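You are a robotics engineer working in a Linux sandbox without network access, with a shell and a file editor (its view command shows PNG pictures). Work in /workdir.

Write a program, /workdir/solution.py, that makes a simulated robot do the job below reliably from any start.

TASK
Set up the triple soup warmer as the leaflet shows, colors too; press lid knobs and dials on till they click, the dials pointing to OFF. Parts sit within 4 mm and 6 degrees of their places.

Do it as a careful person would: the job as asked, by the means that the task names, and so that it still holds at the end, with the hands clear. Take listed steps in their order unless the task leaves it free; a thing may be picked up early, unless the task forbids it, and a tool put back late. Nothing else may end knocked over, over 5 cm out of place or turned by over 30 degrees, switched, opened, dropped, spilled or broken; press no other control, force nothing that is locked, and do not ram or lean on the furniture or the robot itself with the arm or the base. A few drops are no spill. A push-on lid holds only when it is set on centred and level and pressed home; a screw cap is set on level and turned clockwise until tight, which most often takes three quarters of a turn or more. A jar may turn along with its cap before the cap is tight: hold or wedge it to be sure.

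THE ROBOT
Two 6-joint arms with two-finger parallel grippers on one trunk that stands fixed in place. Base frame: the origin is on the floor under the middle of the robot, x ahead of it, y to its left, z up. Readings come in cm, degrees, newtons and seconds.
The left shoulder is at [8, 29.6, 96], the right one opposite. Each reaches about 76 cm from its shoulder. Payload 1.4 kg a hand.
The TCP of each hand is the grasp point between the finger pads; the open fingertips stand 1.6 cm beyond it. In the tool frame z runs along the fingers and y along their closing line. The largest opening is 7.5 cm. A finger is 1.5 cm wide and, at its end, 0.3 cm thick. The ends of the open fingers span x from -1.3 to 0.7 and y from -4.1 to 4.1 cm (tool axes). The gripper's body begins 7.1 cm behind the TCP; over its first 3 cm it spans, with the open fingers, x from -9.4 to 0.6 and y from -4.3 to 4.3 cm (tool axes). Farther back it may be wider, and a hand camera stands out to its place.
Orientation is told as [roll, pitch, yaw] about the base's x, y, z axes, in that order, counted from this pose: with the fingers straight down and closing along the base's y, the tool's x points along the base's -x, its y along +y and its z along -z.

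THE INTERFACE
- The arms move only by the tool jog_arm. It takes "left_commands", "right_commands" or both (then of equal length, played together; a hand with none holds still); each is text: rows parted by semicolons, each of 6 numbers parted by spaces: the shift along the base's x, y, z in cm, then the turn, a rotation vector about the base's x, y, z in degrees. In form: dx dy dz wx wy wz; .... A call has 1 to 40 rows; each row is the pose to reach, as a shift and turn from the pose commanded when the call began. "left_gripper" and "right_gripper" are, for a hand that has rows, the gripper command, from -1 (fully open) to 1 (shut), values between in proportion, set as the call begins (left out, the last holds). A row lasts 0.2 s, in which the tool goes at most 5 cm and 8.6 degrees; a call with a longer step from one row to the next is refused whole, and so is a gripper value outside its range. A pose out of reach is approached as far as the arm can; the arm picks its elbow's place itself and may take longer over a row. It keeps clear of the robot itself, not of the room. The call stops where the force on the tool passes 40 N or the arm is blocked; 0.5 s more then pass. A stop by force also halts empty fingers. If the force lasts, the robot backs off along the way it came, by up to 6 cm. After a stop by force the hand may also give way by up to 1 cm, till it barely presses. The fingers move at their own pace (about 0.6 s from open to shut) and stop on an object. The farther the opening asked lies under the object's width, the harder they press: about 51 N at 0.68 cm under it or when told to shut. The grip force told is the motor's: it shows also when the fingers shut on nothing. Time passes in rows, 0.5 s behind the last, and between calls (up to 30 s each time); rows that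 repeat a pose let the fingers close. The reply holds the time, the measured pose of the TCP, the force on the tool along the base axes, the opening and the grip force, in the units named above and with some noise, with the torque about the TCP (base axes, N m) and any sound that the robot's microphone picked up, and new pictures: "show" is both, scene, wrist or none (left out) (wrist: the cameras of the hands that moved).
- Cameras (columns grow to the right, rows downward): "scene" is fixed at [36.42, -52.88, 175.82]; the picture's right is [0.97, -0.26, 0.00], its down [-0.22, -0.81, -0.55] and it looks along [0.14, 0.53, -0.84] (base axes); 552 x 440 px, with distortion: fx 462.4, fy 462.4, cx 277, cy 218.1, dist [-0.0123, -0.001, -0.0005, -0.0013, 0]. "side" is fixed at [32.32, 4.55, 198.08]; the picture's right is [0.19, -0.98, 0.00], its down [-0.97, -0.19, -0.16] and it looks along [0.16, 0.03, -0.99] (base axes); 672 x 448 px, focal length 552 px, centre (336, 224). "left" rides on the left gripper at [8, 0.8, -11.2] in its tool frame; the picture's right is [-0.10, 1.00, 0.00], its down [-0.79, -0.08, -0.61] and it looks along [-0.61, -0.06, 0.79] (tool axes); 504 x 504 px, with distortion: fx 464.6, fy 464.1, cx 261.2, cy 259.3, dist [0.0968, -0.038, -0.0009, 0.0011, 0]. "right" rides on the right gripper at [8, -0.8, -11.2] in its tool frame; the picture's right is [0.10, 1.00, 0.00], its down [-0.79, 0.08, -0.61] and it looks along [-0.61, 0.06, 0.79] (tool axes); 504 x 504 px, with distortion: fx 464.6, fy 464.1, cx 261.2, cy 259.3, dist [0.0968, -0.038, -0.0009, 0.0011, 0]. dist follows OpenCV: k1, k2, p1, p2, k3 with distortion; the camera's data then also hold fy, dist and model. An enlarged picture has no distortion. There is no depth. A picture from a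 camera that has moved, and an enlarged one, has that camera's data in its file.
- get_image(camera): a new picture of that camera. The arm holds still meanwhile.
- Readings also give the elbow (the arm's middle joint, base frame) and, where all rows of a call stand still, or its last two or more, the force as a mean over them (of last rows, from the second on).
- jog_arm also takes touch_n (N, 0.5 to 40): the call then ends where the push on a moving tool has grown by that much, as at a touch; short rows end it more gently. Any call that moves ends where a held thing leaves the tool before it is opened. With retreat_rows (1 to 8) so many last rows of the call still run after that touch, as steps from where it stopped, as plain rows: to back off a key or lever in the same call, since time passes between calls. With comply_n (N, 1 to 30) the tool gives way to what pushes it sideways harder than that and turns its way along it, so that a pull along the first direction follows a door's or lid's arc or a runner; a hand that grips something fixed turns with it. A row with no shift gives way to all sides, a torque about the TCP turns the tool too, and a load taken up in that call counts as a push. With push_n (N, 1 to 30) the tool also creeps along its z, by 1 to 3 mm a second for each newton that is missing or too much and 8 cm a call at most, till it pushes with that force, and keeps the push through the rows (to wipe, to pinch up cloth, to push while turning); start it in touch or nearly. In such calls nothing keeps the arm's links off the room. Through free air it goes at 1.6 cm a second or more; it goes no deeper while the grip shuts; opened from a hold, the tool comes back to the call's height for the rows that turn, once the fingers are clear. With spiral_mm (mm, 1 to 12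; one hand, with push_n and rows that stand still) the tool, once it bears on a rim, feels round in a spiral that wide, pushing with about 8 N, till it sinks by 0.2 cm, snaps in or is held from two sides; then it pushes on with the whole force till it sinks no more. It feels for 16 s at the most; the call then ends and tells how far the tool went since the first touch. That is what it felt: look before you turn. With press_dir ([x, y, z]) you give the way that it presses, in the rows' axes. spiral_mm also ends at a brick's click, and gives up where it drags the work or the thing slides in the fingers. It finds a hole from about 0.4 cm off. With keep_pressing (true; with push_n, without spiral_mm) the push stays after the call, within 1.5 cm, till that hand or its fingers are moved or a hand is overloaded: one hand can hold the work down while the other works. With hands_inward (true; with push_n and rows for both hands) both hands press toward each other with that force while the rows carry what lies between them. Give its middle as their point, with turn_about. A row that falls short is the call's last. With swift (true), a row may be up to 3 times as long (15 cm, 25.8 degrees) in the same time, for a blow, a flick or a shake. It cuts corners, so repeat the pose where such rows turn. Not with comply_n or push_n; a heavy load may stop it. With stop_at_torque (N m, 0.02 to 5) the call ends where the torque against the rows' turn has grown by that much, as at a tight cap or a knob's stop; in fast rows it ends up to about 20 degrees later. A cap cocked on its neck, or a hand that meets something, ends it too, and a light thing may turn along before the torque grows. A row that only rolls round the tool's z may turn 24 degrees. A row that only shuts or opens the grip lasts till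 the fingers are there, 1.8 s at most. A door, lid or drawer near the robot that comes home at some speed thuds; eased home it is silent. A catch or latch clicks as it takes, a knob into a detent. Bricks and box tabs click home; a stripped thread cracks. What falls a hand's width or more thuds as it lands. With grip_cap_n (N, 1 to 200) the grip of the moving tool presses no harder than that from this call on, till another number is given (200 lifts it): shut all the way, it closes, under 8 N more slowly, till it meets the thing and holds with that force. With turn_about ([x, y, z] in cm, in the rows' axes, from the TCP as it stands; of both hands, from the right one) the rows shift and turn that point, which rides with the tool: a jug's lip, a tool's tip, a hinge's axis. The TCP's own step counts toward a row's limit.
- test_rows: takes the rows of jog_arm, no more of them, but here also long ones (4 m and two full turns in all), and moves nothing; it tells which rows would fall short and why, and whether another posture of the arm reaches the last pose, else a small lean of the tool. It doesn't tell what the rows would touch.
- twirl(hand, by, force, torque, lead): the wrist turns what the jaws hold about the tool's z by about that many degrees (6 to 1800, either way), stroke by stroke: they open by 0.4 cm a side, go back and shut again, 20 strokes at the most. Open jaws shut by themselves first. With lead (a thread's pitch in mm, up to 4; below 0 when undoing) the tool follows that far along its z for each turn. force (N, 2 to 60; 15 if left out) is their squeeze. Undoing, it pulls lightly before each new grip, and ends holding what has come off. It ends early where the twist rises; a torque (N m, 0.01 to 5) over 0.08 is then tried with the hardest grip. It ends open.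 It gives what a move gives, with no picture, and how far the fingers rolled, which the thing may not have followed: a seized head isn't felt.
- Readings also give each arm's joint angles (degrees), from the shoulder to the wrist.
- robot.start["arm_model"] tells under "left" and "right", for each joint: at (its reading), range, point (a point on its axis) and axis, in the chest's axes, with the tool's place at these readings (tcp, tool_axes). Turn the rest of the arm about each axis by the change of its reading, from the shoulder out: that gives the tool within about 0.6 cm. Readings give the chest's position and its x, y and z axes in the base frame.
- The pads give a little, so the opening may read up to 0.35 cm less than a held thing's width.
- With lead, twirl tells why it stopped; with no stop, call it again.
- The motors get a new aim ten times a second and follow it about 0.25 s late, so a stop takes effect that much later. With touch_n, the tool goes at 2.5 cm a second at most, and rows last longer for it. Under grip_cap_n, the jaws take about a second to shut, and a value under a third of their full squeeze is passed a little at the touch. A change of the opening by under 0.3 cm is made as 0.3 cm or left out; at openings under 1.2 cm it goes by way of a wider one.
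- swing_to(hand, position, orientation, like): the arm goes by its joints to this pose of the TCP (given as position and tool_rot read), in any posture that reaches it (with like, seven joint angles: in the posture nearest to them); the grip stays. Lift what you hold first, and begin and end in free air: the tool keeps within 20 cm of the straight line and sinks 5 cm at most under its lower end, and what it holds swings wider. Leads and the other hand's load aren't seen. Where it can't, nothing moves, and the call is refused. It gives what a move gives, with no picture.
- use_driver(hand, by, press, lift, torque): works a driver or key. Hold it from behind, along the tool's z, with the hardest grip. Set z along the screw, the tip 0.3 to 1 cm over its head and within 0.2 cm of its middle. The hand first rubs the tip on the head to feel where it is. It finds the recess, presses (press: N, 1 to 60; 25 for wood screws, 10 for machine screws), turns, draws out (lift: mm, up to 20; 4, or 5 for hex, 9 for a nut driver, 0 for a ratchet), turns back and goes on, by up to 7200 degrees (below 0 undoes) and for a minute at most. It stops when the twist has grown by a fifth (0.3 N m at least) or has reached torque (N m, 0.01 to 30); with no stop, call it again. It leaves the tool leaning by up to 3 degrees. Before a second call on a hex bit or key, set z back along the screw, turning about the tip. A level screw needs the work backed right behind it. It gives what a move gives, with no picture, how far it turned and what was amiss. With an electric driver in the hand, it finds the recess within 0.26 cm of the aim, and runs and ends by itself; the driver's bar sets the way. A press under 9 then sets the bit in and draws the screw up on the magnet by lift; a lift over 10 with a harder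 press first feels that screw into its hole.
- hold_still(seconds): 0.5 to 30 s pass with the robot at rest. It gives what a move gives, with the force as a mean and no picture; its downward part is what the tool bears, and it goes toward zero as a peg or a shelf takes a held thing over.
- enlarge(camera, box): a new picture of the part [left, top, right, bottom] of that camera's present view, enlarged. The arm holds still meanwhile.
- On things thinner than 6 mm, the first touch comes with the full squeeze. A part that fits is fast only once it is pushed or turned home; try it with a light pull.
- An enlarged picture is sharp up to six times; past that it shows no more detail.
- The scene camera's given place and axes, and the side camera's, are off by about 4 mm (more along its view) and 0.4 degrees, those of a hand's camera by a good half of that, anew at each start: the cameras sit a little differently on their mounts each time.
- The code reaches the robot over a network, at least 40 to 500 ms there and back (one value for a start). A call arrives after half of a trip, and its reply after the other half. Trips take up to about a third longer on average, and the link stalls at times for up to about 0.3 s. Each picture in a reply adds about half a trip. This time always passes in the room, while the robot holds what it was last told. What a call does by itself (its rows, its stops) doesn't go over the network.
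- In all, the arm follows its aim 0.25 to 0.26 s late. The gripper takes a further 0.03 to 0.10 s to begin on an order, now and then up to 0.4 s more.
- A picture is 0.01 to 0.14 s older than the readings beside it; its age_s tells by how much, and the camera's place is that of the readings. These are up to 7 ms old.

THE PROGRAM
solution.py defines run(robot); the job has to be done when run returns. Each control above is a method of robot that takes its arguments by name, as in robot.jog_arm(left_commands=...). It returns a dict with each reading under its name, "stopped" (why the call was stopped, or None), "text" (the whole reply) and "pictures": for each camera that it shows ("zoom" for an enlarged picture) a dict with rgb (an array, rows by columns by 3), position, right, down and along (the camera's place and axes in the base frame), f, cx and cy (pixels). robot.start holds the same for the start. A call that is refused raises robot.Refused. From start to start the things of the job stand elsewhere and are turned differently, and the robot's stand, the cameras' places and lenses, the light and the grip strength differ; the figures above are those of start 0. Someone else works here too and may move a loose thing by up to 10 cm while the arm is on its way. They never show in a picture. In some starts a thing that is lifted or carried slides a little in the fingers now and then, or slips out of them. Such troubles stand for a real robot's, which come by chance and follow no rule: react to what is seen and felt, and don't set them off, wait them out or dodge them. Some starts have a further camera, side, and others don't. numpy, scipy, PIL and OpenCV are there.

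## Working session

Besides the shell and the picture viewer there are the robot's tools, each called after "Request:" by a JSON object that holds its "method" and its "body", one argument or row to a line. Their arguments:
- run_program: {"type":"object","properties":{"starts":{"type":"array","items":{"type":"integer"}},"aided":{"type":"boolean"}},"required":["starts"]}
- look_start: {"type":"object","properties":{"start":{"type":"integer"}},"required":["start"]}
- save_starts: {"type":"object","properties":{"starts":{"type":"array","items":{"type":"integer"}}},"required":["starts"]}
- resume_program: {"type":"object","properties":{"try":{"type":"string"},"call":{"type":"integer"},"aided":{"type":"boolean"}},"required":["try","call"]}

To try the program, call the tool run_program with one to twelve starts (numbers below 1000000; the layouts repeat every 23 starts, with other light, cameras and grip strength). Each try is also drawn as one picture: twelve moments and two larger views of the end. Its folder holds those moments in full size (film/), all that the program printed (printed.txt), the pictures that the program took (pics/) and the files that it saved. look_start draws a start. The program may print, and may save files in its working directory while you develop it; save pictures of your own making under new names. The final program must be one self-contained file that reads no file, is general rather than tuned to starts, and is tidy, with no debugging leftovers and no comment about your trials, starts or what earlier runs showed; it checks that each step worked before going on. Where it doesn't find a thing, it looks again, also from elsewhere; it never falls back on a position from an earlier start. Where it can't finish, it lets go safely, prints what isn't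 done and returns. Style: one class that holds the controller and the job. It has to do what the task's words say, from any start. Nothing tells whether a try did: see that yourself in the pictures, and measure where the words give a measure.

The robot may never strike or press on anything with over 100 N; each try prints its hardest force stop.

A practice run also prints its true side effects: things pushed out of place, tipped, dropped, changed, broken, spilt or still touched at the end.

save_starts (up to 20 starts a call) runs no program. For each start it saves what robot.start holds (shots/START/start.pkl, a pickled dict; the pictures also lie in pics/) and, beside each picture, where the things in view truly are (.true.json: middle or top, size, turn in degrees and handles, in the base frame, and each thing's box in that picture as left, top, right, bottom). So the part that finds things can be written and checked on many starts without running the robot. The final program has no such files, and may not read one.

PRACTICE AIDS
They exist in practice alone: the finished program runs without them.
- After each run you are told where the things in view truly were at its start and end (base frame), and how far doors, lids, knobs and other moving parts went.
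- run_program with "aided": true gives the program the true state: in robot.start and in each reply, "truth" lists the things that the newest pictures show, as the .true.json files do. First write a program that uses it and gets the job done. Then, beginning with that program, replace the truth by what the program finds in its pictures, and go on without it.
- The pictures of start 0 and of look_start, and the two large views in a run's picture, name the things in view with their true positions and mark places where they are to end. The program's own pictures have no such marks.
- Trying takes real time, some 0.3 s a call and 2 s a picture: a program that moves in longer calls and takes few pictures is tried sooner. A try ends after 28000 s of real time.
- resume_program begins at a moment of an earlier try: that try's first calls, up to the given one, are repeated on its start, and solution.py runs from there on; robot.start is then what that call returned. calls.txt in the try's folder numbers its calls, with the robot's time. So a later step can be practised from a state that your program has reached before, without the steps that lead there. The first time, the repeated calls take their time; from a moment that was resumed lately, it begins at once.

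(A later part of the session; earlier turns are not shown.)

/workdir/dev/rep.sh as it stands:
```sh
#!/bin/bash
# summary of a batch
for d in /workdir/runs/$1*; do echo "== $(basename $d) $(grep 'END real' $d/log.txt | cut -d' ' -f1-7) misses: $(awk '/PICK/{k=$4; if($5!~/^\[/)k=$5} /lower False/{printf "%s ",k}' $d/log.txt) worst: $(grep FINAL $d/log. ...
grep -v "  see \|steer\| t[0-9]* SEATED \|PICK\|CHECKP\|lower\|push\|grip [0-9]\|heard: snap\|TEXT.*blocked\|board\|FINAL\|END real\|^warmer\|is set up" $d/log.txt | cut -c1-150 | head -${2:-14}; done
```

Request:
{"method": "run_program", "body": {
  "starts": [101,108,109,110,111,112,113,114,115,116,117,118]
}}

```text
start 101: the program ran to its end; ended at 1031 s after 488 calls; force stops 0; side effects: none; picture: runs/031_start101/film.png
truly, at the start (base frame, cm): warmer base middle [64.7, 18.9, 77.6], turned -87.0 degrees; small cream crock middle [65.3, 50.2, 78.4], turned -93.0 degrees; small crock lid middle [63.7, -13.2, 76.8], turned -90.0 degrees; lid rest middle [46.0, 34.3, 78.9], turned -90.0 degrees; potato soup marker middle [45.8, -0.7, 76.7], turned -90.0 degrees; small red crock middle [51.7, 64.6, 78.4], turned -93.0 degrees; small crock lid middle [49.3, -26.8, 76.8], turned -90.0 degrees; lid rest middle [46.0, 27.3, 78.9], turned -90.0 degrees; chili soup marker middle [45.9, 13.3, 76.7], turned -90.0 degrees; small green crock middle [66.1, 63.8, 78.4], turned -93.0 degrees; small crock lid middle [63.7, -26.8, 76.8], turned -90.0 degrees; lid rest middle [45.9, 20.3, 78.9], turned -90.0 degrees; pea soup marker middle [45.9, 6.3, 76.7], turned -90.0 degrees; steel spoon cup middle [50.9, 51.1, 78.8], turned -93.0 degrees; black lid knob middle [52.0, -9.0, 76.0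], turned -90.0 degrees; white heat dial middle [46.0, -9.0, 75.7], turned -65.0 degrees
truly, at the end (base frame, cm): warmer base middle [64.7, 18.9, 77.6], turned -87.0 degrees; small cream crock middle [64.6, 32.6, 79.2], turned -113.0 degrees; small crock lid middle [64.7, 32.6, 84.1], turned -35.0 degrees; lid rest middle [71.6, 32.8, 83.1], turned -87.0 degrees; potato soup marker middle [54.8, 35.1, 79.5], turned -87.0 degrees; small red crock middle [65.0, 19.1, 79.2], turned -139.0 degrees; small crock lid middle [65.1, 19.1, 84.1], turned -57.0 degrees; lid rest middle [72.8, 5.8, 83.1], turned -87.0 degrees; chili soup marker middle [55.4, 21.7, 79.5], turned -87.0 degrees; small green crock middle [65.8, 5.3, 79.2], turned -131.0 degrees; small crock lid middle [65.8, 5.3, 84.1], turned -95.0 degrees; lid rest middle [72.2, 19.2, 83.1], turned -87.0 degrees; pea soup marker middle [56.0, 8.3, 79.5], turned -87.0 degrees; steel spoon cup middle [74.3, 12.6, 80.5], turned -128.0 degrees; black lid knob middle [64.7, 32.6, 86.2], turned -43.0 degrees; white heat dial middle [55.8, 15.1, 78.5], turned -87.0 degrees
['The warmer is set up.']

start 108: the program ran to its end; ended at 1227 s after 529 calls; force stops 0; side effects: none; picture: runs/031_start108/film.png
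truly, at the start (base frame, cm): warmer base middle [64.4, 18.3, 77.6], turned -87.0 degrees; small cream crock middle [67.4, 52.5, 78.4], turned -91.0 degrees; small crock lid middle [64.8, -13.0, 76.8], turned -90.0 degrees; lid rest middle [46.1, 34.2, 78.9], turned -91.0 degrees; potato soup marker middle [45.6, -0.8, 76.7], turned -91.0 degrees; small red crock middle [53.3, 66.4, 78.4], turned -91.0 degrees; small crock lid middle [50.3, -26.5, 76.8], turned -90.0 degrees; lid rest middle [46.0, 27.2, 78.9], turned -91.0 degrees; chili soup marker middle [45.8, 13.2, 76.7], turned -91.0 degrees; small green crock middle [67.7, 66.1, 78.4], turned -91.0 degrees; small crock lid middle [64.7, -26.6, 76.8], turned -90.0 degrees; lid rest middle [45.9, 20.2, 78.9], turned -91.0 degrees; pea soup marker middle [45.7, 6.2, 76.7], turned -91.0 degrees; steel spoon cup middle [53.0, 52.8, 78.8], turned -91.0 degrees; black lid knob middle [53.1, -8.7, 76.0], turned -90.0 degrees; white heat dial middle [47.1, -8.6, 75.7], turned -65.0 degrees
truly, at the end (base frame, cm): warmer base middle [64.4, 18.3, 77.6], turned -87.0 degrees; small cream crock middle [64.2, 31.9, 79.2], turned -113.0 degrees; small crock lid middle [64.5, 18.4, 84.1], turned -50.0 degrees; lid rest middle [71.2, 32.1, 83.1], turned -87.0 degrees; potato soup marker middle [54.4, 34.6, 79.5], turned -87.0 degrees; small red crock middle [64.5, 18.4, 79.2], turned -146.0 degrees; small crock lid middle [64.2, 31.9, 84.1], turned -27.0 degrees; lid rest middle [72.5, 5.1, 83.1], turned -87.0 degrees; chili soup marker middle [55.0, 21.1, 79.5], turned -88.0 degrees; small green crock middle [65.4, 4.6, 79.2], turned -127.0 degrees; small crock lid middle [65.3, 4.6, 84.1], turned -89.0 degrees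; lid rest middle [71.8, 18.6, 83.1], turned -87.0 degrees; pea soup marker middle [55.6, 7.6, 79.5], turned -87.0 degrees; steel spoon cup middle [73.9, 12.0, 80.5], turned -127.0 degrees; black lid knob middle [64.2, 31.9, 86.2], turned -47.0 degrees; white heat dial middle [55.4, 14.5, 78.5], turned -87.0 degrees
['the green crock slipped out of the fingers', 'the lid slipped out of the fingers', 'The warmer is set up.']

start 109: the program ran to its end; ended at 1226 s after 486 calls; force stops 0; side effects: none; picture: runs/031_start109/film.png
truly, at the start (base frame, cm): warmer base middle [64.3, 18.0, 77.6], turned -90.0 degrees; small cream crock middle [64.3, 54.1, 78.4], turned -89.0 degrees; small crock lid middle [63.7, -13.2, 76.8], turned -90.0 degrees; lid rest middle [44.1, 37.8, 78.9], turned -88.0 degrees; potato soup marker middle [45.4, 2.8, 76.7], turned -88.0 degrees; small red crock middle [49.6, 67.4, 78.4], turned -89.0 degrees; small crock lid middle [49.3, -26.8, 76.8], turned -90.0 degrees; lid rest middle [44.4, 30.8, 78.9], turned -88.0 degrees; chili soup marker middle [44.9, 16.8, 76.7], turned -88.0 degrees; small green crock middle [64.0, 67.7, 78.4], turned -89.0 degrees; small crock lid middle [63.7, -26.8, 76.8], turned -90.0 degrees; lid rest middle [44.6, 23.8, 78.9], turned -88.0 degrees; pea soup marker middle [45.1, 9.8, 76.7], turned -88.0 degrees; steel spoon cup middle [49.9, 53.8, 78.8], turned -89.0 degrees; black lid knob middle [52.0, -9.0, 76.0], turned -90.0 degrees; white heat dial middle [46.0, -9.0, 75.7], turned -65.0 degrees
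truly, at the end (base frame, cm): warmer base middle [64.3, 18.0, 77.6], turned -90.0 degrees; small cream crock middle [64.6, 31.5, 79.2], turned -115.0 degrees; small crock lid middle [64.5, 18.0, 84.1], turned -55.0 degrees; lid rest middle [71.8, 31.4, 83.1], turned -89.0 degrees; potato soup marker middle [55.1, 34.7, 79.5], turned -90.0 degrees; small red crock middle [64.4, 18.1, 79.2], turned -141.0 degrees; small crock lid middle [64.7, 31.4, 84.1], turned -43.0 degrees; lid rest middle [71.7, 4.4, 83.1], turned -90.0 degrees; chili soup marker middle [55.1, 21.2, 79.5], turned -90.0 degrees; small green crock middle [64.6, 4.3, 79.2], turned -145.0 degrees; small crock lid middle [64.7, 4.4, 84.1], turned -81.0 degrees; lid rest middle [71.7, 18.0, 83.1], turned -90.0 degrees; pea soup marker middle [55.1, 7.7, 79.5], turned -90.0 degrees; steel spoon cup middle [73.7, 11.2, 80.5], turned -122.0 degrees; black lid knob middle [64.7, 31.4, 86.2], turned -51.0 degrees; white heat dial middle [55.2, 28.1, 78.5], turned -89.0 degrees
['the grip on the lid failed', 'The warmer is set up.']

start 110: the program ran to its end; ended at 1032 s after 485 calls; force stops 0; side effects: none; picture: runs/031_start110/film.png
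truly, at the start (base frame, cm): warmer base middle [64.3, 18.0, 77.6], turned -90.0 degrees; small cream crock middle [62.8, 53.0, 78.4], turned -90.0 degrees; small crock lid middle [63.7, -13.2, 76.8], turned -90.0 degrees; lid rest middle [46.0, 34.9, 78.9], turned -90.0 degrees; potato soup marker middle [45.9, -0.1, 76.7], turned -90.0 degrees; small red crock middle [48.4, 66.6, 78.4], turned -90.0 degrees; small crock lid middle [49.3, -26.8, 76.8], turned -90.0 degrees; lid rest middle [46.0, 27.9, 78.9], turned -90.0 degrees; chili soup marker middle [45.9, 13.9, 76.7], turned -90.0 degrees; small green crock middle [62.8, 66.6, 78.4], turned -90.0 degrees; small crock lid middle [63.7, -26.8, 76.8], turned -90.0 degrees; lid rest middle [46.0, 20.9, 78.9], turned -90.0 degrees; pea soup marker middle [45.9, 6.9, 76.7], turned -90.0 degrees; steel spoon cup middle [48.4, 53.0, 78.8], turned -90.0 degrees; black lid knob middle [52.0, -9.0, 76.0], turned -90.0 degrees; white heat dial middle [46.0, -9.0, 75.7], turned -65.0 degrees
truly, at the end (base frame, cm): warmer base middle [64.3, 18.0, 77.6], turned -90.0 degrees; small cream crock middle [64.6, 31.3, 79.2], turned -106.0 degrees; small crock lid middle [64.5, 17.9, 84.1], turned -49.0 degrees; lid rest middle [71.7, 31.5, 83.1], turned -89.0 degrees; potato soup marker middle [55.1, 34.7, 79.5], turned -89.0 degrees; small red crock middle [64.5, 17.9, 79.2], turned -147.0 degrees; small crock lid middle [64.8, 31.3, 84.1], turned -17.0 degrees; lid rest middle [71.7, 4.5, 83.1], turned -90.0 degrees; chili soup marker middle [55.1, 21.2, 79.5], turned -89.0 degrees; small green crock middle [64.6, 4.4, 79.2], turned -135.0 degrees; small crock lid middle [64.6, 4.4, 84.1], turned -89.0 degrees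; lid rest middle [71.7, 18.0, 83.1], turned -90.0 degrees; pea soup marker middle [55.1, 7.7, 79.5], turned -89.0 degrees; steel spoon cup middle [73.6, 11.2, 80.5], turned -122.0 degrees; black lid knob middle [64.8, 31.3, 86.2], turned -50.0 degrees; white heat dial middle [55.2, 14.6, 78.5], turned -90.0 degrees
['The warmer is set up.']

start 111: the program ran to its end; ended at 1124 s after 510 calls; force stops 0; side effects: none; picture: runs/031_start111/film.png
truly, at the start (base frame, cm): warmer base middle [64.3, 18.0, 77.6], turned -90.0 degrees; small cream crock middle [63.2, 52.6, 78.4], turned -92.0 degrees; small crock lid middle [64.0, -13.7, 76.8], turned -94.0 degrees; lid rest middle [45.0, 35.7, 78.9], turned -90.0 degrees; potato soup marker middle [45.2, 0.7, 76.7], turned -90.0 degrees; small red crock middle [49.4, 66.8, 78.4], turned -92.0 degrees; small crock lid middle [48.6, -26.2, 76.8], turned -94.0 degrees; lid rest middle [45.0, 28.7, 78.9], turned -90.0 degrees; chili soup marker middle [45.1, 14.7, 76.7], turned -90.0 degrees; small green crock middle [63.8, 66.2, 78.4], turned -92.0 degrees; small crock lid middle [63.0, -27.3, 76.8], turned -94.0 degrees; lid rest middle [45.1, 21.7, 78.9], turned -90.0 degrees; pea soup marker middle [45.2, 7.7, 76.7], turned -90.0 degrees; steel spoon cup middle [48.8, 53.2, 78.8], turned -92.0 degrees; black lid knob middle [52.7, -8.7, 76.0], turned -94.0 degrees; white heat dial middle [46.7, -8.2, 75.7], turned -69.0 degrees
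truly, at the end (base frame, cm): warmer base middle [64.3, 18.0, 77.6], turned -90.0 degrees; small cream crock middle [64.4, 31.5, 79.2], turned -115.0 degrees; small crock lid middle [64.6, 18.1, 84.1], turned -45.0 degrees; lid rest middle [71.7, 31.4, 83.1], turned -90.0 degrees; potato soup marker middle [55.1, 34.7, 79.5], turned -90.0 degrees; small red crock middle [64.4, 18.1, 79.2], turned -140.0 degrees; small crock lid middle [64.5, 31.4, 84.1], turned -23.0 degrees; lid rest middle [71.8, 4.5, 83.1], turned -90.0 degrees; chili soup marker middle [55.1, 21.2, 79.5], turned -90.0 degrees; small green crock middle [64.8, 4.3, 79.2], turned -135.0 degrees; small crock lid middle [64.7, 4.3, 84.1], turned -73.0 degrees; lid rest middle [71.7, 18.0, 83.1], turned -90.0 degrees; pea soup marker middle [55.1, 7.7, 79.5], turned -90.0 degrees; steel spoon cup middle [73.7, 11.2, 80.5], turned -122.0 degrees; black lid knob middle [64.5, 31.4, 86.2], turned -50.0 degrees; white heat dial middle [55.2, 28.1, 78.5], turned -90.0 degrees
["the lid isn't where it was", 'The warmer is set up.']

start 112: the program ran to its end; ended at 1122 s after 484 calls; force stops 0; side effects: none; picture: runs/031_start112/film.png
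truly, at the start (base frame, cm): warmer base middle [64.3, 18.3, 77.6], turned -93.0 degrees; small cream crock middle [62.9, 51.5, 78.4], turned -96.0 degrees; small crock lid middle [63.7, -13.2, 76.8], turned -90.0 degrees; lid rest middle [45.5, 33.9, 78.9], turned -90.0 degrees; potato soup marker middle [45.6, -1.1, 76.7], turned -90.0 degrees; small red crock middle [50.0, 66.4, 78.4], turned -96.0 degrees; small crock lid middle [49.3, -26.8, 76.8], turned -90.0 degrees; lid rest middle [45.5, 26.9, 78.9], turned -90.0 degrees; chili soup marker middle [45.5, 12.9, 76.7], turned -90.0 degrees; small green crock middle [64.3, 65.0, 78.4], turned -96.0 degrees; small crock lid middle [63.7, -26.8, 76.8], turned -90.0 degrees; lid rest middle [45.5, 19.9, 78.9], turned -90.0 degrees; pea soup marker middle [45.5, 5.9, 76.7], turned -90.0 degrees; steel spoon cup middle [48.6, 52.9, 78.8], turned -96.0 degrees; black lid knob middle [52.0, -9.0, 76.0], turned -90.0 degrees; white heat dial middle [46.0, -9.0, 75.7], turned -65.0 degrees
truly, at the end (base frame, cm): warmer base middle [64.3, 18.3, 77.6], turned -93.0 degrees; small cream crock middle [65.2, 31.9, 79.2], turned -117.0 degrees; small crock lid middle [64.5, 18.4, 84.1], turned -46.0 degrees; lid rest middle [72.4, 31.3, 83.1], turned -93.0 degrees; potato soup marker middle [56.0, 35.4, 79.5], turned -93.0 degrees; small red crock middle [64.5, 18.4, 79.2], turned -150.0 degrees; small crock lid middle [65.3, 31.8, 84.1], turned -41.0 degrees; lid rest middle [71.0, 4.5, 83.1], turned -93.0 degrees; chili soup marker middle [55.2, 21.9, 79.5], turned -92.0 degrees; small green crock middle [64.0, 4.6, 79.2], turned -140.0 degrees; small crock lid middle [64.0, 4.5, 84.1], turned -73.0 degrees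; lid rest middle [71.8, 17.9, 83.1], turned -93.0 degrees; pea soup marker middle [54.5, 8.5, 79.5], turned -93.0 degrees; steel spoon cup middle [73.3, 11.0, 80.5], turned -125.0 degrees; black lid knob middle [65.3, 31.8, 86.2], turned -49.0 degrees; white heat dial middle [55.7, 28.8, 78.5], turned -92.0 degrees
['The warmer is set up.']

start 113: the program ran to its end; ended at 1222 s after 515 calls; force stops 0; side effects: none; picture: runs/031_start113/film.png
truly, at the start (base frame, cm): warmer base middle [64.2, 16.8, 77.6], turned -90.0 degrees; small cream crock middle [68.8, 53.2, 78.4], turned -77.0 degrees; small crock lid middle [63.7, -13.2, 76.8], turned -90.0 degrees; lid rest middle [44.4, 35.3, 78.9], turned -88.0 degrees; potato soup marker middle [45.7, 0.4, 76.7], turned -88.0 degrees; small red crock middle [51.7, 63.2, 78.4], turned -77.0 degrees; small crock lid middle [49.3, -26.8, 76.8], turned -90.0 degrees; lid rest middle [44.6, 28.3, 78.9], turned -88.0 degrees; chili soup marker middle [45.2, 14.3, 76.7], turned -88.0 degrees; small green crock middle [65.7, 66.4, 78.4], turned -77.0 degrees; small crock lid middle [63.7, -26.8, 76.8], turned -90.0 degrees; lid rest middle [44.9, 21.3, 78.9], turned -88.0 degrees; pea soup marker middle [45.4, 7.4, 76.7], turned -88.0 degrees; steel spoon cup middle [54.7, 49.9, 78.8], turned -77.0 degrees; black lid knob middle [52.0, -9.0, 76.0], turned -90.0 degrees; white heat dial middle [46.0, -9.0, 75.7], turned -65.0 degrees
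truly, at the end (base frame, cm): warmer base middle [64.2, 16.8, 77.6], turned -90.0 degrees; small cream crock middle [64.5, 30.1, 79.2], turned -96.0 degrees; small crock lid middle [64.5, 3.3, 84.1], turned -99.0 degrees; lid rest middle [71.6, 30.3, 83.1], turned -90.0 degrees; potato soup marker middle [54.9, 33.5, 79.5], turned -90.0 degrees; small red crock middle [64.6, 16.7, 79.2], turned -126.0 degrees; small crock lid middle [64.5, 16.8, 84.1], turned -67.0 degrees; lid rest middle [71.7, 3.4, 83.1], turned -90.0 degrees; chili soup marker middle [55.0, 20.0, 79.5], turned -90.0 degrees; small green crock middle [64.5, 3.3, 79.2], turned -132.0 degrees; small crock lid middle [64.4, 30.2, 84.1], turned -23.0 degrees; lid rest middle [71.6, 16.9, 83.1], turned -90.0 degrees; pea soup marker middle [55.0, 6.6, 79.5], turned -90.0 degrees; steel spoon cup middle [73.5, 10.1, 80.5], turned -106.0 degrees; black lid knob middle [64.4, 30.2, 86.2], turned -34.0 degrees; white heat dial middle [55.1, 26.9, 78.5], turned -89.0 degrees
['the lid slipped out of the fingers', 'The warmer is set up.']

start 114: the program ran to its end; ended at 1014 s after 501 calls; force stops 0; side effects: none; picture: runs/031_start114/film.png
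truly, at the start (base frame, cm): warmer base middle [64.7, 17.3, 77.6], turned -90.0 degrees; small cream crock middle [64.9, 51.0, 78.4], turned -83.0 degrees; small crock lid middle [64.9, -13.2, 76.8], turned -91.0 degrees; lid rest middle [45.3, 36.2, 78.9], turned -88.0 degrees; potato soup marker middle [46.3, 1.2, 76.7], turned -88.0 degrees; small red crock middle [49.0, 62.8, 78.4], turned -83.0 degrees; small crock lid middle [50.4, -26.7, 76.8], turned -91.0 degrees; lid rest middle [45.5, 29.2, 78.9], turned -88.0 degrees; chili soup marker middle [45.9, 15.2, 76.7], turned -88.0 degrees; small green crock middle [63.3, 64.5, 78.4], turned -83.0 degrees; small crock lid middle [64.8, -26.8, 76.8], turned -91.0 degrees; lid rest middle [45.7, 22.2, 78.9], turned -88.0 degrees; pea soup marker middle [46.1, 8.2, 76.7], turned -88.0 degrees; steel spoon cup middle [50.6, 49.3, 78.8], turned -83.0 degrees; black lid knob middle [53.3, -8.9, 76.0], turned -91.0 degrees; white heat dial middle [47.3, -8.9, 75.7], turned -66.0 degrees
truly, at the end (base frame, cm): warmer base middle [64.7, 17.3, 77.6], turned -90.0 degrees; small cream crock middle [64.7, 30.9, 79.2], turned -107.0 degrees; small crock lid middle [65.1, 17.3, 84.1], turned -43.0 degrees; lid rest middle [72.0, 30.8, 83.1], turned -89.0 degrees; potato soup marker middle [55.4, 34.0, 79.5], turned -89.0 degrees; small red crock middle [65.1, 17.4, 79.2], turned -129.0 degrees; small crock lid middle [64.8, 30.9, 84.1], turned -41.0 degrees; lid rest middle [72.3, 3.8, 83.1], turned -90.0 degrees; chili soup marker middle [55.4, 20.4, 79.5], turned -90.0 degrees; small green crock middle [65.2, 3.7, 79.2], turned -133.0 degrees; small crock lid middle [65.2, 3.9, 84.1], turned -90.0 degrees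; lid rest middle [72.2, 17.4, 83.1], turned -90.0 degrees; pea soup marker middle [55.6, 7.0, 79.5], turned -89.0 degrees; steel spoon cup middle [74.2, 10.7, 80.5], turned -113.0 degrees; black lid knob middle [64.8, 30.9, 86.2], turned -51.0 degrees; white heat dial middle [55.5, 27.4, 78.5], turned -89.0 degrees
['The warmer is set up.']

start 115: the program ran to its end; ended at 1034 s after 470 calls; force stops 0; side effects: none; picture: runs/031_start115/film.png
truly, at the start (base frame, cm): warmer base middle [64.3, 18.0, 77.6], turned -90.0 degrees; small cream crock middle [63.9, 49.6, 78.4], turned -88.0 degrees; small crock lid middle [63.7, -13.2, 76.8], turned -90.0 degrees; lid rest middle [46.1, 35.9, 78.9], turned -88.0 degrees; potato soup marker middle [47.0, 0.9, 76.7], turned -88.0 degrees; small red crock middle [49.1, 62.8, 78.4], turned -88.0 degrees; small crock lid middle [49.3, -26.8, 76.8], turned -90.0 degrees; lid rest middle [46.3, 28.9, 78.9], turned -88.0 degrees; chili soup marker middle [46.6, 14.9, 76.7], turned -88.0 degrees; small green crock middle [63.5, 63.2, 78.4], turned -88.0 degrees; small crock lid middle [63.7, -26.8, 76.8], turned -90.0 degrees; lid rest middle [46.5, 21.9, 78.9], turned -88.0 degrees; pea soup marker middle [46.8, 7.9, 76.7], turned -88.0 degrees; steel spoon cup middle [49.5, 49.3, 78.8], turned -88.0 degrees; black lid knob middle [52.0, -9.0, 76.0], turned -90.0 degrees; white heat dial middle [46.0, -9.0, 75.7], turned -65.0 degrees
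truly, at the end (base frame, cm): warmer base middle [64.3, 18.0, 77.6], turned -90.0 degrees; small cream crock middle [64.8, 31.7, 79.2], turned -116.0 degrees; small crock lid middle [64.8, 31.7, 84.1], turned -36.0 degrees; lid rest middle [71.8, 31.4, 83.1], turned -90.0 degrees; potato soup marker middle [55.1, 34.7, 79.5], turned -90.0 degrees; small red crock middle [64.7, 18.1, 79.2], turned -130.0 degrees; small crock lid middle [64.6, 18.1, 84.1], turned -61.0 degrees; lid rest middle [71.7, 4.5, 83.1], turned -90.0 degrees; chili soup marker middle [55.1, 21.2, 79.5], turned -90.0 degrees; small green crock middle [64.8, 4.5, 79.2], turned -128.0 degrees; small crock lid middle [64.7, 4.4, 84.1], turned -83.0 degrees; lid rest middle [71.8, 18.0, 83.1], turned -90.0 degrees; pea soup marker middle [55.1, 7.7, 79.5], turned -90.0 degrees; steel spoon cup middle [73.7, 11.2, 80.5], turned -122.0 degrees; black lid knob middle [64.8, 31.7, 86.2], turned -46.0 degrees; white heat dial middle [55.2, 14.6, 78.5], turned -90.0 degrees
['The warmer is set up.']

start 116: the program ran to its end; ended at 1183 s after 493 calls; force stops 0; side effects: none; picture: runs/031_start116/film.png
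truly, at the start (base frame, cm): warmer base middle [64.3, 18.0, 77.6], turned -90.0 degrees; small cream crock middle [64.7, 48.3, 78.4], turned -90.0 degrees; small crock lid middle [63.7, -13.2, 76.8], turned -90.0 degrees; lid rest middle [44.3, 35.9, 78.9], turned -87.0 degrees; potato soup marker middle [46.1, 0.9, 76.7], turned -87.0 degrees; small red crock middle [50.3, 61.9, 78.4], turned -90.0 degrees; small crock lid middle [49.3, -26.8, 76.8], turned -90.0 degrees; lid rest middle [44.7, 28.9, 78.9], turned -87.0 degrees; chili soup marker middle [45.4, 14.9, 76.7], turned -87.0 degrees; small green crock middle [64.7, 61.9, 78.4], turned -90.0 degrees; small crock lid middle [63.7, -26.8, 76.8], turned -90.0 degrees; lid rest middle [45.0, 21.9, 78.9], turned -87.0 degrees; pea soup marker middle [45.7, 7.9, 76.7], turned -87.0 degrees; steel spoon cup middle [50.3, 48.3, 78.8], turned -90.0 degrees; black lid knob middle [52.0, -9.0, 76.0], turned -90.0 degrees; white heat dial middle [46.0, -9.0, 75.7], turned -65.0 degrees
truly, at the end (base frame, cm): warmer base middle [64.3, 18.0, 77.6], turned -90.0 degrees; small cream crock middle [64.7, 31.6, 79.2], turned -115.0 degrees; small crock lid middle [64.7, 31.6, 84.1], turned -30.0 degrees; lid rest middle [71.7, 17.9, 83.1], turned -90.0 degrees; potato soup marker middle [55.1, 34.7, 79.5], turned -90.0 degrees; small red crock middle [64.6, 18.0, 79.2], turned -130.0 degrees; small crock lid middle [64.7, 18.1, 84.1], turned -54.0 degrees; lid rest middle [71.7, 31.4, 83.1], turned -90.0 degrees; chili soup marker middle [55.1, 21.2, 79.5], turned -90.0 degrees; small green crock middle [64.4, 4.3, 79.2], turned -126.0 degrees; small crock lid middle [64.5, 4.4, 84.1], turned -81.0 degrees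; lid rest middle [71.7, 4.5, 83.1], turned -90.0 degrees; pea soup marker middle [55.1, 7.7, 79.5], turned -90.0 degrees; steel spoon cup middle [73.7, 11.1, 80.5], turned -121.0 degrees; black lid knob middle [64.7, 31.6, 86.2], turned -44.0 degrees; white heat dial middle [55.2, 28.1, 78.5], turned -89.0 degrees
["the lid isn't where it was", 'The warmer is set up.']

start 117: the program ran to its end; ended at 1754 s after 785 calls; force stops 0; side effects: none; picture: runs/031_start117/film.png
truly, at the start (base frame, cm): warmer base middle [64.4, 18.4, 77.6], turned -89.0 degrees; small cream crock middle [65.5, 49.3, 78.4], turned -88.0 degrees; small crock lid middle [64.7, -12.9, 76.8], turned -90.0 degrees; lid rest middle [46.5, 36.4, 78.9], turned -91.0 degrees; potato soup marker middle [45.9, 1.4, 76.7], turned -91.0 degrees; small red crock middle [50.7, 62.5, 78.4], turned -88.0 degrees; small crock lid middle [50.3, -26.5, 76.8], turned -90.0 degrees; lid rest middle [46.4, 29.4, 78.9], turned -91.0 degrees; chili soup marker middle [46.2, 15.4, 76.7], turned -91.0 degrees; small green crock middle [65.1, 62.9, 78.4], turned -88.0 degrees; small crock lid middle [64.7, -26.5, 76.8], turned -90.0 degrees; lid rest middle [46.3, 22.4, 78.9], turned -91.0 degrees; pea soup marker middle [46.1, 8.4, 76.7], turned -91.0 degrees; steel spoon cup middle [51.1, 48.9, 78.8], turned -88.0 degrees; black lid knob middle [53.0, -8.7, 76.0], turned -90.0 degrees; white heat dial middle [47.0, -8.7, 75.7], turned -65.0 degrees
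truly, at the end (base frame, cm): warmer base middle [64.4, 18.4, 77.6], turned -89.0 degrees; small cream crock middle [64.6, 32.0, 79.2], turned -110.0 degrees; small crock lid middle [64.6, 18.6, 84.1], turned -22.0 degrees; lid rest middle [71.6, 32.0, 83.1], turned -89.0 degrees; potato soup marker middle [54.9, 34.9, 79.5], turned -89.0 degrees; small red crock middle [64.7, 18.6, 79.2], turned -129.0 degrees; small crock lid middle [64.6, 32.1, 84.1], turned -28.0 degrees; lid rest middle [72.1, 5.0, 83.1], turned -89.0 degrees; chili soup marker middle [55.1, 21.4, 79.5], turned -89.0 degrees; small green crock middle [64.8, 4.8, 79.2], turned -116.0 degrees; small crock lid middle [64.8, 4.8, 84.1], turned -90.0 degrees; lid rest middle [71.8, 18.5, 83.1], turned -89.0 degrees; pea soup marker middle [55.3, 8.0, 79.5], turned -89.0 degrees; steel spoon cup middle [73.8, 11.8, 80.5], turned -122.0 degrees; black lid knob middle [53.3, -8.8, 76.0], turned -91.0 degrees; white heat dial middle [55.4, 14.8, 78.5], turned -89.0 degrees
['the green crock slipped out of the fingers', 'the lid slipped out of the fingers', "the knob doesn't go in", "the knob doesn't go in", "the knob doesn't go in", 'Traceback (most recent call last):']

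start 118: the program ran to its end; ended at 1069 s after 506 calls; force stops 0; side effects: none; picture: runs/031_start118/film.png
truly, at the start (base frame, cm): warmer base middle [64.5, 19.5, 77.6], turned -90.0 degrees; small cream crock middle [63.7, 50.6, 78.4], turned -100.0 degrees; small crock lid middle [63.7, -13.2, 76.8], turned -90.0 degrees; lid rest middle [47.1, 35.2, 78.9], turned -94.0 degrees; potato soup marker middle [44.8, 0.3, 76.7], turned -94.0 degrees; small red crock middle [51.9, 66.5, 78.4], turned -100.0 degrees; small crock lid middle [49.3, -26.8, 76.8], turned -90.0 degrees; lid rest middle [46.6, 28.3, 78.9], turned -94.0 degrees; chili soup marker middle [45.7, 14.3, 76.7], turned -94.0 degrees; small green crock middle [66.1, 64.0, 78.4], turned -100.0 degrees; small crock lid middle [63.7, -26.8, 76.8], turned -90.0 degrees; lid rest middle [46.2, 21.3, 78.9], turned -94.0 degrees; pea soup marker middle [45.2, 7.3, 76.7], turned -94.0 degrees; steel spoon cup middle [49.5, 53.2, 78.8], turned -100.0 degrees; black lid knob middle [52.0, -9.0, 76.0], turned -90.0 degrees; white heat dial middle [46.0, -9.0, 75.7], turned -65.0 degrees
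truly, at the end (base frame, cm): warmer base middle [64.5, 19.5, 77.6], turned -90.0 degrees; small cream crock middle [65.0, 32.9, 79.2], turned -122.0 degrees; small crock lid middle [64.9, 32.9, 84.1], turned -33.0 degrees; lid rest middle [71.9, 33.0, 83.1], turned -89.0 degrees; potato soup marker middle [55.3, 36.2, 79.5], turned -90.0 degrees; small red crock middle [65.0, 19.6, 79.2], turned -146.0 degrees; small crock lid middle [64.9, 19.6, 84.1], turned -60.0 degrees; lid rest middle [72.0, 6.0, 83.1], turned -90.0 degrees; chili soup marker middle [55.3, 22.6, 79.5], turned -90.0 degrees; small green crock middle [64.9, 5.9, 79.2], turned -147.0 degrees; small crock lid middle [65.0, 5.9, 84.1], turned -88.0 degrees; lid rest middle [72.0, 19.5, 83.1], turned -89.0 degrees; pea soup marker middle [55.3, 9.2, 79.5], turned -90.0 degrees; steel spoon cup middle [73.9, 12.8, 80.5], turned -130.0 degrees; black lid knob middle [64.9, 32.9, 86.2], turned -49.0 degrees; white heat dial middle [55.5, 16.0, 78.5], turned -89.0 degrees
['The warmer is set up.']
```

```bash
cd /workdir; dev/rep.sh 031 8 | cut -c1-140
```

```text
== 031_start101 488 t1017 END real 1690 cpu 258 misses: marker  worst: knob cream 0.33
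391 t832 NOT SEATED lid [0.35 0.19 0.41 | -1.0 -4.0 80.0]
475 t1010 REVIEW
== 031_start108 529 t1213 END real 1794 cpu 330 misses: rest  worst: crock green 0.24
    TEXT 291 stopped in row 8 (left hand): the held thing left the tool; the commanded pose is now the measured one
the green crock slipped out of the fingers
292 t643 MISHAP in carry_out
293 t645 SEARCH green crock [67.68 66.19 92.71 | 2.2 -6.2 0.4] tries 1
298 t657 LOCATE green crock [67.68 66.19 75.  ] 14 ['scene', 'right', 'left'] cpu 20
      CAND 2.17 [68.05 61.76 74.77 | 0.1 -0.1 -5.1] lean 0 [(196, 0.76), (150, 0.62), (170, 0.8)]
      CAND 0.00 [68.33 61.70 80.93 | -1.5 172.9 -6.6] lean 172 [(102, 0.47), (44, 0.12), (45, 0.03)]
303 t689 LOCATE green crock [68.06 61.76 79.32] 3 ['scene', 'right', 'left'] cpu 15
== 031_start109 486 t1208 END real 1841 cpu 261 misses: rest  worst: crock green 0.19
the grip on the lid failed
351 t902 MISHAP in carry_out
352 t905 REVIEW
473 t1200 REVIEW
== 031_start110 485 t1020 END real 1689 cpu 260 misses:  worst: knob cream 0.28
472 t1013 REVIEW
== 031_start111 510 t1108 END real 1705 cpu 296 misses:  worst: lid green 0.26
the lid isn't where it was
333 t705 MISHAP in carry_out
334 t709 SEARCH lid [47.26 -26.27 74.80 | -0.1 -0.0 -4.6] tries 1
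340 t725 LOCATE lid [ 47.27 -26.27  75.  ] 14 ['scene', 'right'] cpu 16
      CAND 1.59 [50.31 -26.57 74.81 | -0.1 0.4 -0.1] lean 0 [(45, 0.58), (271, 0.95)]
      CAND 0.39 [48.81 -26.93 78.22 | 0.4 151.9 -0.4] lean 152 [(163, 0.56)]
344 t752 LOCATE lid [ 50.35 -26.61  75.72] 3 ['scene', 'right'] cpu 8
      CAND 2.04 [50.32 -26.57 74.81 | -0.2 0.2 -0.2] lean 0 [(86, 0.79), (308, 0.98)]
== 031_start112 484 t1107 END real 1837 cpu 232 misses: marker cup  worst: lid green 0.35
471 t1098 REVIEW
== 031_start113 515 t1202 END real 1890 cpu 289 misses: lid knob  worst: crock cream 0.22
    TEXT 311 stopped in row 7 (right hand): the held thing left the tool; the commanded pose is now the measured one
the lid slipped out of the fingers
312 t730 MISHAP in carry_out
313 t732 SEARCH lid [63.68 -26.92 88.40 | -0.3 -2.0 0.6] tries 1
317 t741 LOCATE lid [ 63.68 -26.92  75.  ] 14 ['scene', 'right'] cpu 8
      CAND 2.75 [63.13 -26.87 74.81 | -0.1 0.1 0.4] lean 0 [(317, 0.97), (297, 0.89)]
      CAND 0.69 [62.03 -28.32 77.14 | -99.2 131.9 6.1] lean 165 [(185, 0.71), (148, 0.3)]
321 t763 LOCATE lid [ 63.17 -26.91  75.72] 3 ['scene', 'right'] cpu 10
== 031_start114 501 t1001 END real 1625 cpu 252 misses: marker marker rest  worst: crock green 0.20
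488 t993 REVIEW
== 031_start115 470 t1019 END real 1640 cpu 260 misses: marker knob  worst: lid cream 0.27
457 t1010 REVIEW
== 031_start116 493 t1166 END real 1771 cpu 291 misses:  worst: crock green 0.21
the lid isn't where it was
354 t832 MISHAP in carry_out
355 t839 SEARCH lid [63.41 -13.35 74.80 | 0.0 -0.3 -0.4] tries 1
361 t854 LOCATE lid [ 63.41 -13.37  75.  ] 14 ['scene', 'left', 'right'] cpu 20
      CAND 3.10 [60.64 -18.84 74.80 | -0.1 -0.0 -0.1] lean 0 [(253, 0.79), (207, 0.77), (303, 0.88)]
      CAND 0.04 [49.57 -0.87 79.56 | -98.5 118.8 37.1] lean 146 [(117, 0.51), (152, 0.02)]
365 t884 LOCATE lid [ 60.68 -18.88  75.71] 3 ['scene', 'right'] cpu 11
      CAND 2.49 [60.65 -18.85 74.80 | -0.2 0.1 0.0] lean 0 [(397, 0.8), (293, 0.88)]
== 031_start117 785 t1754 END real 2416 cpu 453 misses: marker knob knob knob knob knob knob knob knob knob knob knob knob knob knob knob kn
the dial isn't where it was
35 t101 MISHAP in carry_out
36 t105 SEARCH dial [46.91 -8.65 74.81 | 0.1 0.2 24.7] tries 1
41 t118 LOCATE dial [46.88 -8.56 75.  ] 14 ['scene', 'right'] cpu 45
      CAND 0.76 [48.21 -13.73 74.81 | -0.4 0.1 -0.1] lean 0 [(31, 0.73), (33, 0.94)]
      CAND 0.55 [48.07 -13.52 76.74 | -133.0 119.4 11.7] lean 172 [(31, 0.75), (25, 0.8)]
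45 t157 LOCATE dial [ 48.21 -13.76  75.62] 3 ['scene', 'right'] cpu 10
      CAND 1.06 [48.19 -13.74 74.85 | -0.2 0.1 0.0] lean 0 [(84, 0.82), (53, 0.81)]
== 031_start118 506 t1057 END real 1711 cpu 262 misses: marker rest  worst: knob green 0.20
369 t776 NOT SEATED lid [-0.76 -0.81 0.08 | 0.2 -0.1 86.7]
493 t1049 REVIEW
```

```bash
cd /workdir; grep -n "PICK knob\|PICK lid\|SEATED lid\|SEATED knob" runs/031_start117/log.txt | cut -c1-170; n=$(grep -n "knob doesn't" runs/031_start117/log.txt | head -1 | cut -d: -f1); sed -n "$((n-75)),$((n))p" runs/031_start117/log.txt | cut -c1-200
```

```text
370:361 t841 PICK lid [64.66 -26.60 74.83 | -0.1 -0.1 -0.4] right cost 3.0 tilt 56 az 32->32 drop 0.1 to [64.36  4.39 85.48] final lean 0->0
385:380 t888 SEATED lid [-0.02 -0.00 0.07 | -0.3 0.0 39.9]
387:380 t888 PICK lid [50.25 -26.55 74.82 | -0.1 -0.1 0.3] right cost 0.1 tilt 20 az 8->24 drop 0.1 to [ 45.22 -11.69  78.5 ] RELAY lean 0->0
402:396 t930 PICK lid [45.60 -11.41 74.82 | 0.0 -0.0 14.9] left cost 0.6 tilt 40 az -49->-2 drop 0.1 to [64.03 32.03 85.66] final lean 0->0
416:414 t975 SEATED lid [-0.07 0.03 0.06 | -0.0 0.1 79.1]
418:414 t975 PICK lid [64.68 -12.98 74.82 | -0.0 -0.2 -0.1] right cost 0.5 tilt 40 az 16->24 drop 0.1 to [ 45.03 -11.77  78.42] RELAY lean 0->0
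443:437 t1036 NOT SEATED lid [20.80 -23.77 -7.28 | -0.0 -0.2 41.2]
455:444 t1053 SEATED lid [-0.05 0.03 0.04 | -0.0 -0.1 79.3]
472:450 t1053 SEATED lid [-0.01 0.02 0.04 | -0.2 -0.3 39.9]
474:450 t1053 PICK lid [64.82 -13.10 74.82 | -0.1 -0.1 0.1] right cost 0.8 tilt 40 az 0->24 drop 0.1 to [ 45.01 -11.8   78.42] RELAY lean 0->0
489:465 t1096 PICK lid [45.66 -11.38 74.83 | 0.0 0.0 23.6] left cost 0.8 tilt 42 az -48->-9 drop 0.1 to [64.17 18.58 85.65] final lean 0->0
504:485 t1139 SEATED lid [-0.12 -0.03 0.05 | -0.1 -0.1 104.3]
506:485 t1139 PICK knob [52.98 -8.77 74.83 | -0.2 -0.4 -0.0] left cost 1.2 tilt 42 az -40->-3 drop 0.1 to [63.98 32.04 87.26] final lean 0->0
578:581 t1331 SEATED lid [-0.05 0.03 0.04 | 0.0 0.1 79.2]
587:584 t1331 SEATED lid [-0.15 -0.02 0.05 | -0.0 -0.2 104.3]
596:587 t1331 SEATED lid [-0.01 0.03 0.04 | -0.2 -0.2 39.8]
598:587 t1331 PICK knob [52.97 -13.57 74.82 | -0.2 -0.3 -0.5] left cost 2.9 tilt 46 az -49->-9 drop 0.1 to [64.01 18.68 87.24] final lean 0->0
670:672 t1517 SEATED lid [-0.04 0.03 0.04 | 0.0 0.1 79.2]
679:675 t1517 SEATED lid [-0.14 -0.02 0.05 | -0.0 -0.1 104.5]
688:678 t1517 SEATED lid [-0.01 0.03 0.04 | -0.2 -0.2 39.7]
690:678 t1517 PICK knob [52.95 -18.38 74.82 | -0.2 -0.2 -0.1] right cost 3.4 tilt 54 az 16->32 drop 0.1 to [64.39  4.41 87.15] final lean 0->0
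712:701 t1571 PICK knob [53.17 -8.78 74.83 | -0.4 -1.0 -1.8] left cost 1.7 tilt 42 az -58->5 drop 0.1 to [64.02 31.99 87.29] final lean 1->0
461 t1090   see right wa80 cr100 re49 ma72 re97 kn72 li75 | lid [-11.69 8.10 1.59 | -0.2 0.0 23.8] sd[0.07 0.05 0.04] inhand [1.93 -0.02 3.06 | -0.3 -140.3 -0.4]
461 t1090   steer 0 [-0.21  0.04 -0.34  0.22  0.02  0.17] -> [-0.21  0.04 -0.34  0.22  0.02  0.17]
461 t1090   lower from [ 0.21 -0.04  0.74]
462 t1093   lower True off [0.04 0.12 0.05 0.18 0.11 0.19] F [ 0.8 -0.3  0.9]
463 t1094   grip 3.8 -> 3.78
465 t1096   see right wa84 re84 re40! kn78 cr70 kn66 li94 | lid [-11.80 8.31 0.80 | 0.1 0.1 23.8] sd[0.08 0.05 0.05]
465 t1096 CHECKPOINT lid real 1533 cpu 365 20:58:38
465 t1096 PICK lid [45.66 -11.38 74.83 | 0.0 0.0 23.6] left cost 0.8 tilt 42 az -48->-9 drop 0.1 to [64.17 18.58 85.65] final lean 0->0
468 t1109   see left kn82 kn78 kn75 li85 | lid [-11.80 8.31 0.80 | 0.0 0.1 23.8] sd[0.05 0.05 0.02]
469 t1111   steer 1 [-0.34 -0.36  0.2  -0.76 -0.64 -0.64] -> [-0.16 -0.3   0.25 -0.57 -1.18 -0.5 ]
471 t1113   see left kn76 kn70 kn75 li73 | lid [-11.81 8.31 0.81 | 0.0 0.1 23.8] sd[0.04 0.04 0.02]
472 t1115   steer 1 [-0.23 -0.29 -0.06 -0.59 -0.4  -0.37] -> [-0.03 -0.03 -0.03 -0.29 -0.71 -0.14]
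473 t1116   grip 0 -> 1.68
475 t1118   see left kn78 kn47! li75 | lid [1.97 0.01 3.08 | -84.0 -116.3 32.1] sd[0.04 0.09 0.07] inhand [1.97 0.01 3.08 | -84.0 -116.3 32.1]
477 t1128   see left re72 re53 cu77 li90 cr88 wa84 cr93 li70 | lid [0.12 0.06 9.57 | -0.1 -0.2 104.2] sd[0.03 0.05 0.03] inhand [1.97 0.00 3.09 | -84.1 -116.3 32.0]
479 t1130   see left re72 re35! cu79 li87 cr89 wa89 cr82 li70 | lid [0.18 0.07 8.17 | 0.0 0.1 104.0] sd[0.02 0.04 0.03] inhand [1.97 0.00 3.09 | -84.1 -116.2 31.9]
480 t1133   steer 1 [-0.18  0.07 -0.53  0.03 -0.11  0.02] -> [ 0.03  0.02  0.15 -0.15 -0.94  0.04]
480 t1133   lower from [-0.03 -0.02  0.95]
482 t1136   push [-0. -0. -4.] 1 F [-0.5 -0.5  2. ] off [-0.26  0.09 -0.04]
482 t1136   lower True off [-0.26  0.09 -0.04  0.22  1.12  0.24] F [-0.5 -0.5  2. ]
483 t1137   grip 3.8 -> 3.78
485 t1139   see left re58 re72 cu61 wa90 li91 cr84 cr92 li82 | lid [-0.12 -0.03 6.49 | -0.1 -0.1 104.3] sd[0.03 0.05 0.04]
485 t1139 SEATED lid [-0.12 -0.03 0.05 | -0.1 -0.1 104.3]
485 t1139 CHECKPOINT knob real 1591 cpu 370 20:59:43
485 t1139 PICK knob [52.98 -8.77 74.83 | -0.2 -0.4 -0.0] left cost 1.2 tilt 42 az -40->-3 drop 0.1 to [63.98 32.04 87.26] final lean 0->0
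487 t1152   see left kn79 kn78 wa100 kn72 | knob [-4.49 10.94 0.80 | -0.2 -0.4 0.2] sd[0.03 0.04 0.01]
487 t1152   steer 0 [-0.22 -0.27 -0.16 -0.51 -0.23 -0.58] -> [-0.22 -0.27 -0.16 -0.51 -0.23 -0.58]
489 t1155   see left kn82 kn80 wa98 kn73 | knob [-4.49 10.94 0.80 | -0.2 -0.4 0.1] sd[0.03 0.04 0.01]
492 t1160   steer 3 [-0.17 -0.27 -0.31 -0.55 -0.35 -0.35] -> [-0.08 -0.   -0.03 -0.07 -0.99  0.02]
493 t1162   grip 0 -> 2.71
495 t1164   see left kn71 kn75 wa100 kn90 | knob [1.06 0.00 2.15 | -48.0 -132.5 18.5] sd[0.09 0.08 0.07] inhand [1.06 0.00 2.15 | -48.0 -132.5 18.5]
497 t1173   see left re64 re61 cr74 wa88 cr86 li89 li87 kn75 | knob [0.04 -0.39 6.12 | 0.2 -0.1 -24.2] sd[0.06 0.06 0.03] inhand [1.06 -0.00 2.12 | -48.2 -132.9 18.2]
499 t1176   see left re66 re63 cr78 wa91 cr87 li83 li82 kn93 | knob [0.14 -0.41 5.43 | -0.2 -0.2 -23.9] sd[0.05 0.05 0.03] inhand [1.06 -0.00 2.13 | -48.2 -132.9 18.2]
500 t1176   see right re71 li71 cr89 wa78 re86 li85 kn82 | knob [0.14 -0.39 5.43 | -0.2 -0.2 -23.9] sd[0.03 0.03 0.02] inhand [1.07 -0.00 2.11 | -48.2 -132.9 18.2]
504 t1184   steer 4 [-0.41  0.07 -0.95 -0.    0.38 -0.09] -> [ 0.04 -0.09 -0.2  -0.43 -1.45 -0.13]
504 t1184   lower from [-0.04  0.09  1.55]
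506 t1188   push [-0. -0. -4.] 1 F [-2.  -0.1  4. ] off [0.55 0.02 0.76]
507 t1193   push [ 0.8  0.  -4. ] 21 F [-1.  -0.2  5. ] off [0.69 0.01 0.72]
507 t1193   lower False off [ 0.69  0.01  0.72  0.12 -1.13 -0.  ] F [-1.  -0.2  5. ]
509 t1195   see left re65 re58 cr78 wa91 cr91 li86 li83 kn81 | knob [0.15 -0.37 4.86 | 0.1 0.0 -24.1] sd[0.04 0.04 0.03] inhand [1.06 -0.00 2.11 | -48.2 -132.9 18.2]
514 t1204   steer 5 [-0.39  0.05 -0.38 -0.03  0.    0.05] -> [-0.33 -0.03 -0.31 -0.37 -1.72  0.07]
514 t1204   lower from [0.33 0.03 1.66]
516 t1207   push [-0. -0. -4.] 1 F [1.2 0.  6.3] off [ 0.66 -0.02  0.69]
517 t1213   push [ 0.8  0.  -4. ] 21 F [-0.4 -0.3  4.9] off [ 0.72 -0.02  0.68]
517 t1213   lower False off [ 0.72 -0.02  0.68  0.07 -1.14  0.21] F [-0.4 -0.3  4.9]
519 t1214   see left re59 re62 cr78 wa96 cr83 li87 li75 kn77 | knob [0.08 -0.15 4.75 | 0.3 0.1 -24.0] sd[0.04 0.04 0.03] inhand [1.06 -0.00 2.11 | -48.2 -132.9 18.2]
523 t1221   steer 4 [-0.17  0.   -0.27 -0.1  -0.2   0.  ] -> [-0.16 -0.03 -0.15 -0.15 -1.77  0.21]
523 t1221   lower from [0.16 0.03 1.5 ]
525 t1225   push [-0. -0. -4.] 1 F [ 1.6 -0.2  4.3] off [ 0.59 -0.05  0.76]
526 t1230   push [ 0.8  0.  -4. ] 21 F [ 0.  -0.1  5.1] off [ 0.63 -0.04  0.75]
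526 t1230   lower False off [ 0.63 -0.04  0.75 -0.09 -0.96  0.21] F [ 0.  -0.1  5.1]
528 t1232   see left re67 re61 cr80 wa95 cr87 li85 li78 kn78 | knob [0.09 -0.28 4.63 | 0.0 0.1 -23.9] sd[0.04 0.04 0.03] inhand [1.06 -0.00 2.11 | -48.2 -132.8 18.2]
533 t1240   steer 5 [-0.29  0.06 -0.15  0.04  0.03 -0.07] -> [-0.16 -0.01 -0.66 -0.15 -1.73  0.09]
533 t1240   lower from [0.16 0.01 2.01]
535 t1244   push [-0. -0. -4.] 1 F [ 1.2 -0.2  7. ] off [ 0.6  -0.04  0.77]
536 t1250   push [ 0.8  0.  -4. ] 21 F [-0.8  1.7  5.6] off [ 0.46 -0.03  0.71]
536 t1250   lower False off [ 0.46 -0.03  0.71 -0.17 -0.83  0.13] F [-0.8  1.7  5.6]
538 t1251   see left re60 re59 cr76 wa91 cr83 li84 li82 kn88 | knob [0.27 -0.40 5.33 | 0.0 -0.3 -24.1] sd[0.04 0.04 0.03] inhand [1.06 -0.00 2.11 | -48.2 -132.8 18.2]
543 t1260   steer 5 [-0.48 -0.04 -0.85 -0.25  0.28  0.12] -> [-0.48  0.06 -0.98  0.1  -2.51  0.5 ]
543 t1260   lower from [ 0.48 -0.06  2.33]
545 t1264   push [-0. -0. -4.] 1 F [2.  0.8 7.5] off [ 0.61 -0.02  0.68]
546 t1269   push [ 0.8  0.  -4. ] 21 F [-1.8  0.5  4. ] off [0.69 0.01 0.76]
546 t1269   lower False off [ 0.69  0.01  0.76 -0.03 -0.97  0.13] F [-1.8  0.5  4. ]
548 t1271   see left re62 re54 cr73 wa95 cr89 li81 li80 kn78 | knob [0.25 -0.47 4.87 | -0.0 -0.0 -23.9] sd[0.04 0.04 0.03] inhand [1.06 -0.00 2.11 | -48.2 -132.8 18.3]
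553 t1280   steer 5 [-0.53  0.01 -0.39 -0.    0.11 -0.1 ] -> [-0.2   0.01 -0.41 -0.08 -2.8   0.21]
553 t1280   lower from [ 0.2  -0.01  1.76]
555 t1284   push [-0. -0. -4.] 1 F [0.3 0.8 6.3] off [ 0.53 -0.06  0.77]
556 t1289   push [ 0.8  0.  -4. ] 21 F [-1.7  0.9  4.7] off [ 0.55 -0.05  0.75]
556 t1289   lower False off [ 0.55 -0.05  0.75 -0.17 -0.95  0.14] F [-1.7  0.9  4.7]
558 t1291   see left re60 re56 cr74 wa93 cr89 li87 li80 kn90 | knob [0.18 -0.39 4.85 | -0.0 -0.1 -24.0] sd[0.04 0.04 0.03] inhand [1.06 -0.00 2.11 | -48.2 -132.7 18.3]
560 t1295   steer 2 [-0.43  0.03 -0.38 -0.07  0.2   0.01] -> [ 0.   -0.02 -0.03 -0.23 -1.1  -0.01]
560 t1295   lower from [-0.    0.02  1.38]
562 t1298   push [-0. -0. -4.] 1 F [0.6 0.8 5.3] off [ 0.5  -0.16  0.73]
563 t1303   push [ 0.8  0.  -4. ] 21 F [-0.2  0.3  5.5] off [ 0.48 -0.04  0.69]
563 t1303   lower False off [ 0.48 -0.04  0.69 -0.07 -0.88  0.24] F [-0.2  0.3  5.5]
the knob doesn't go in
```

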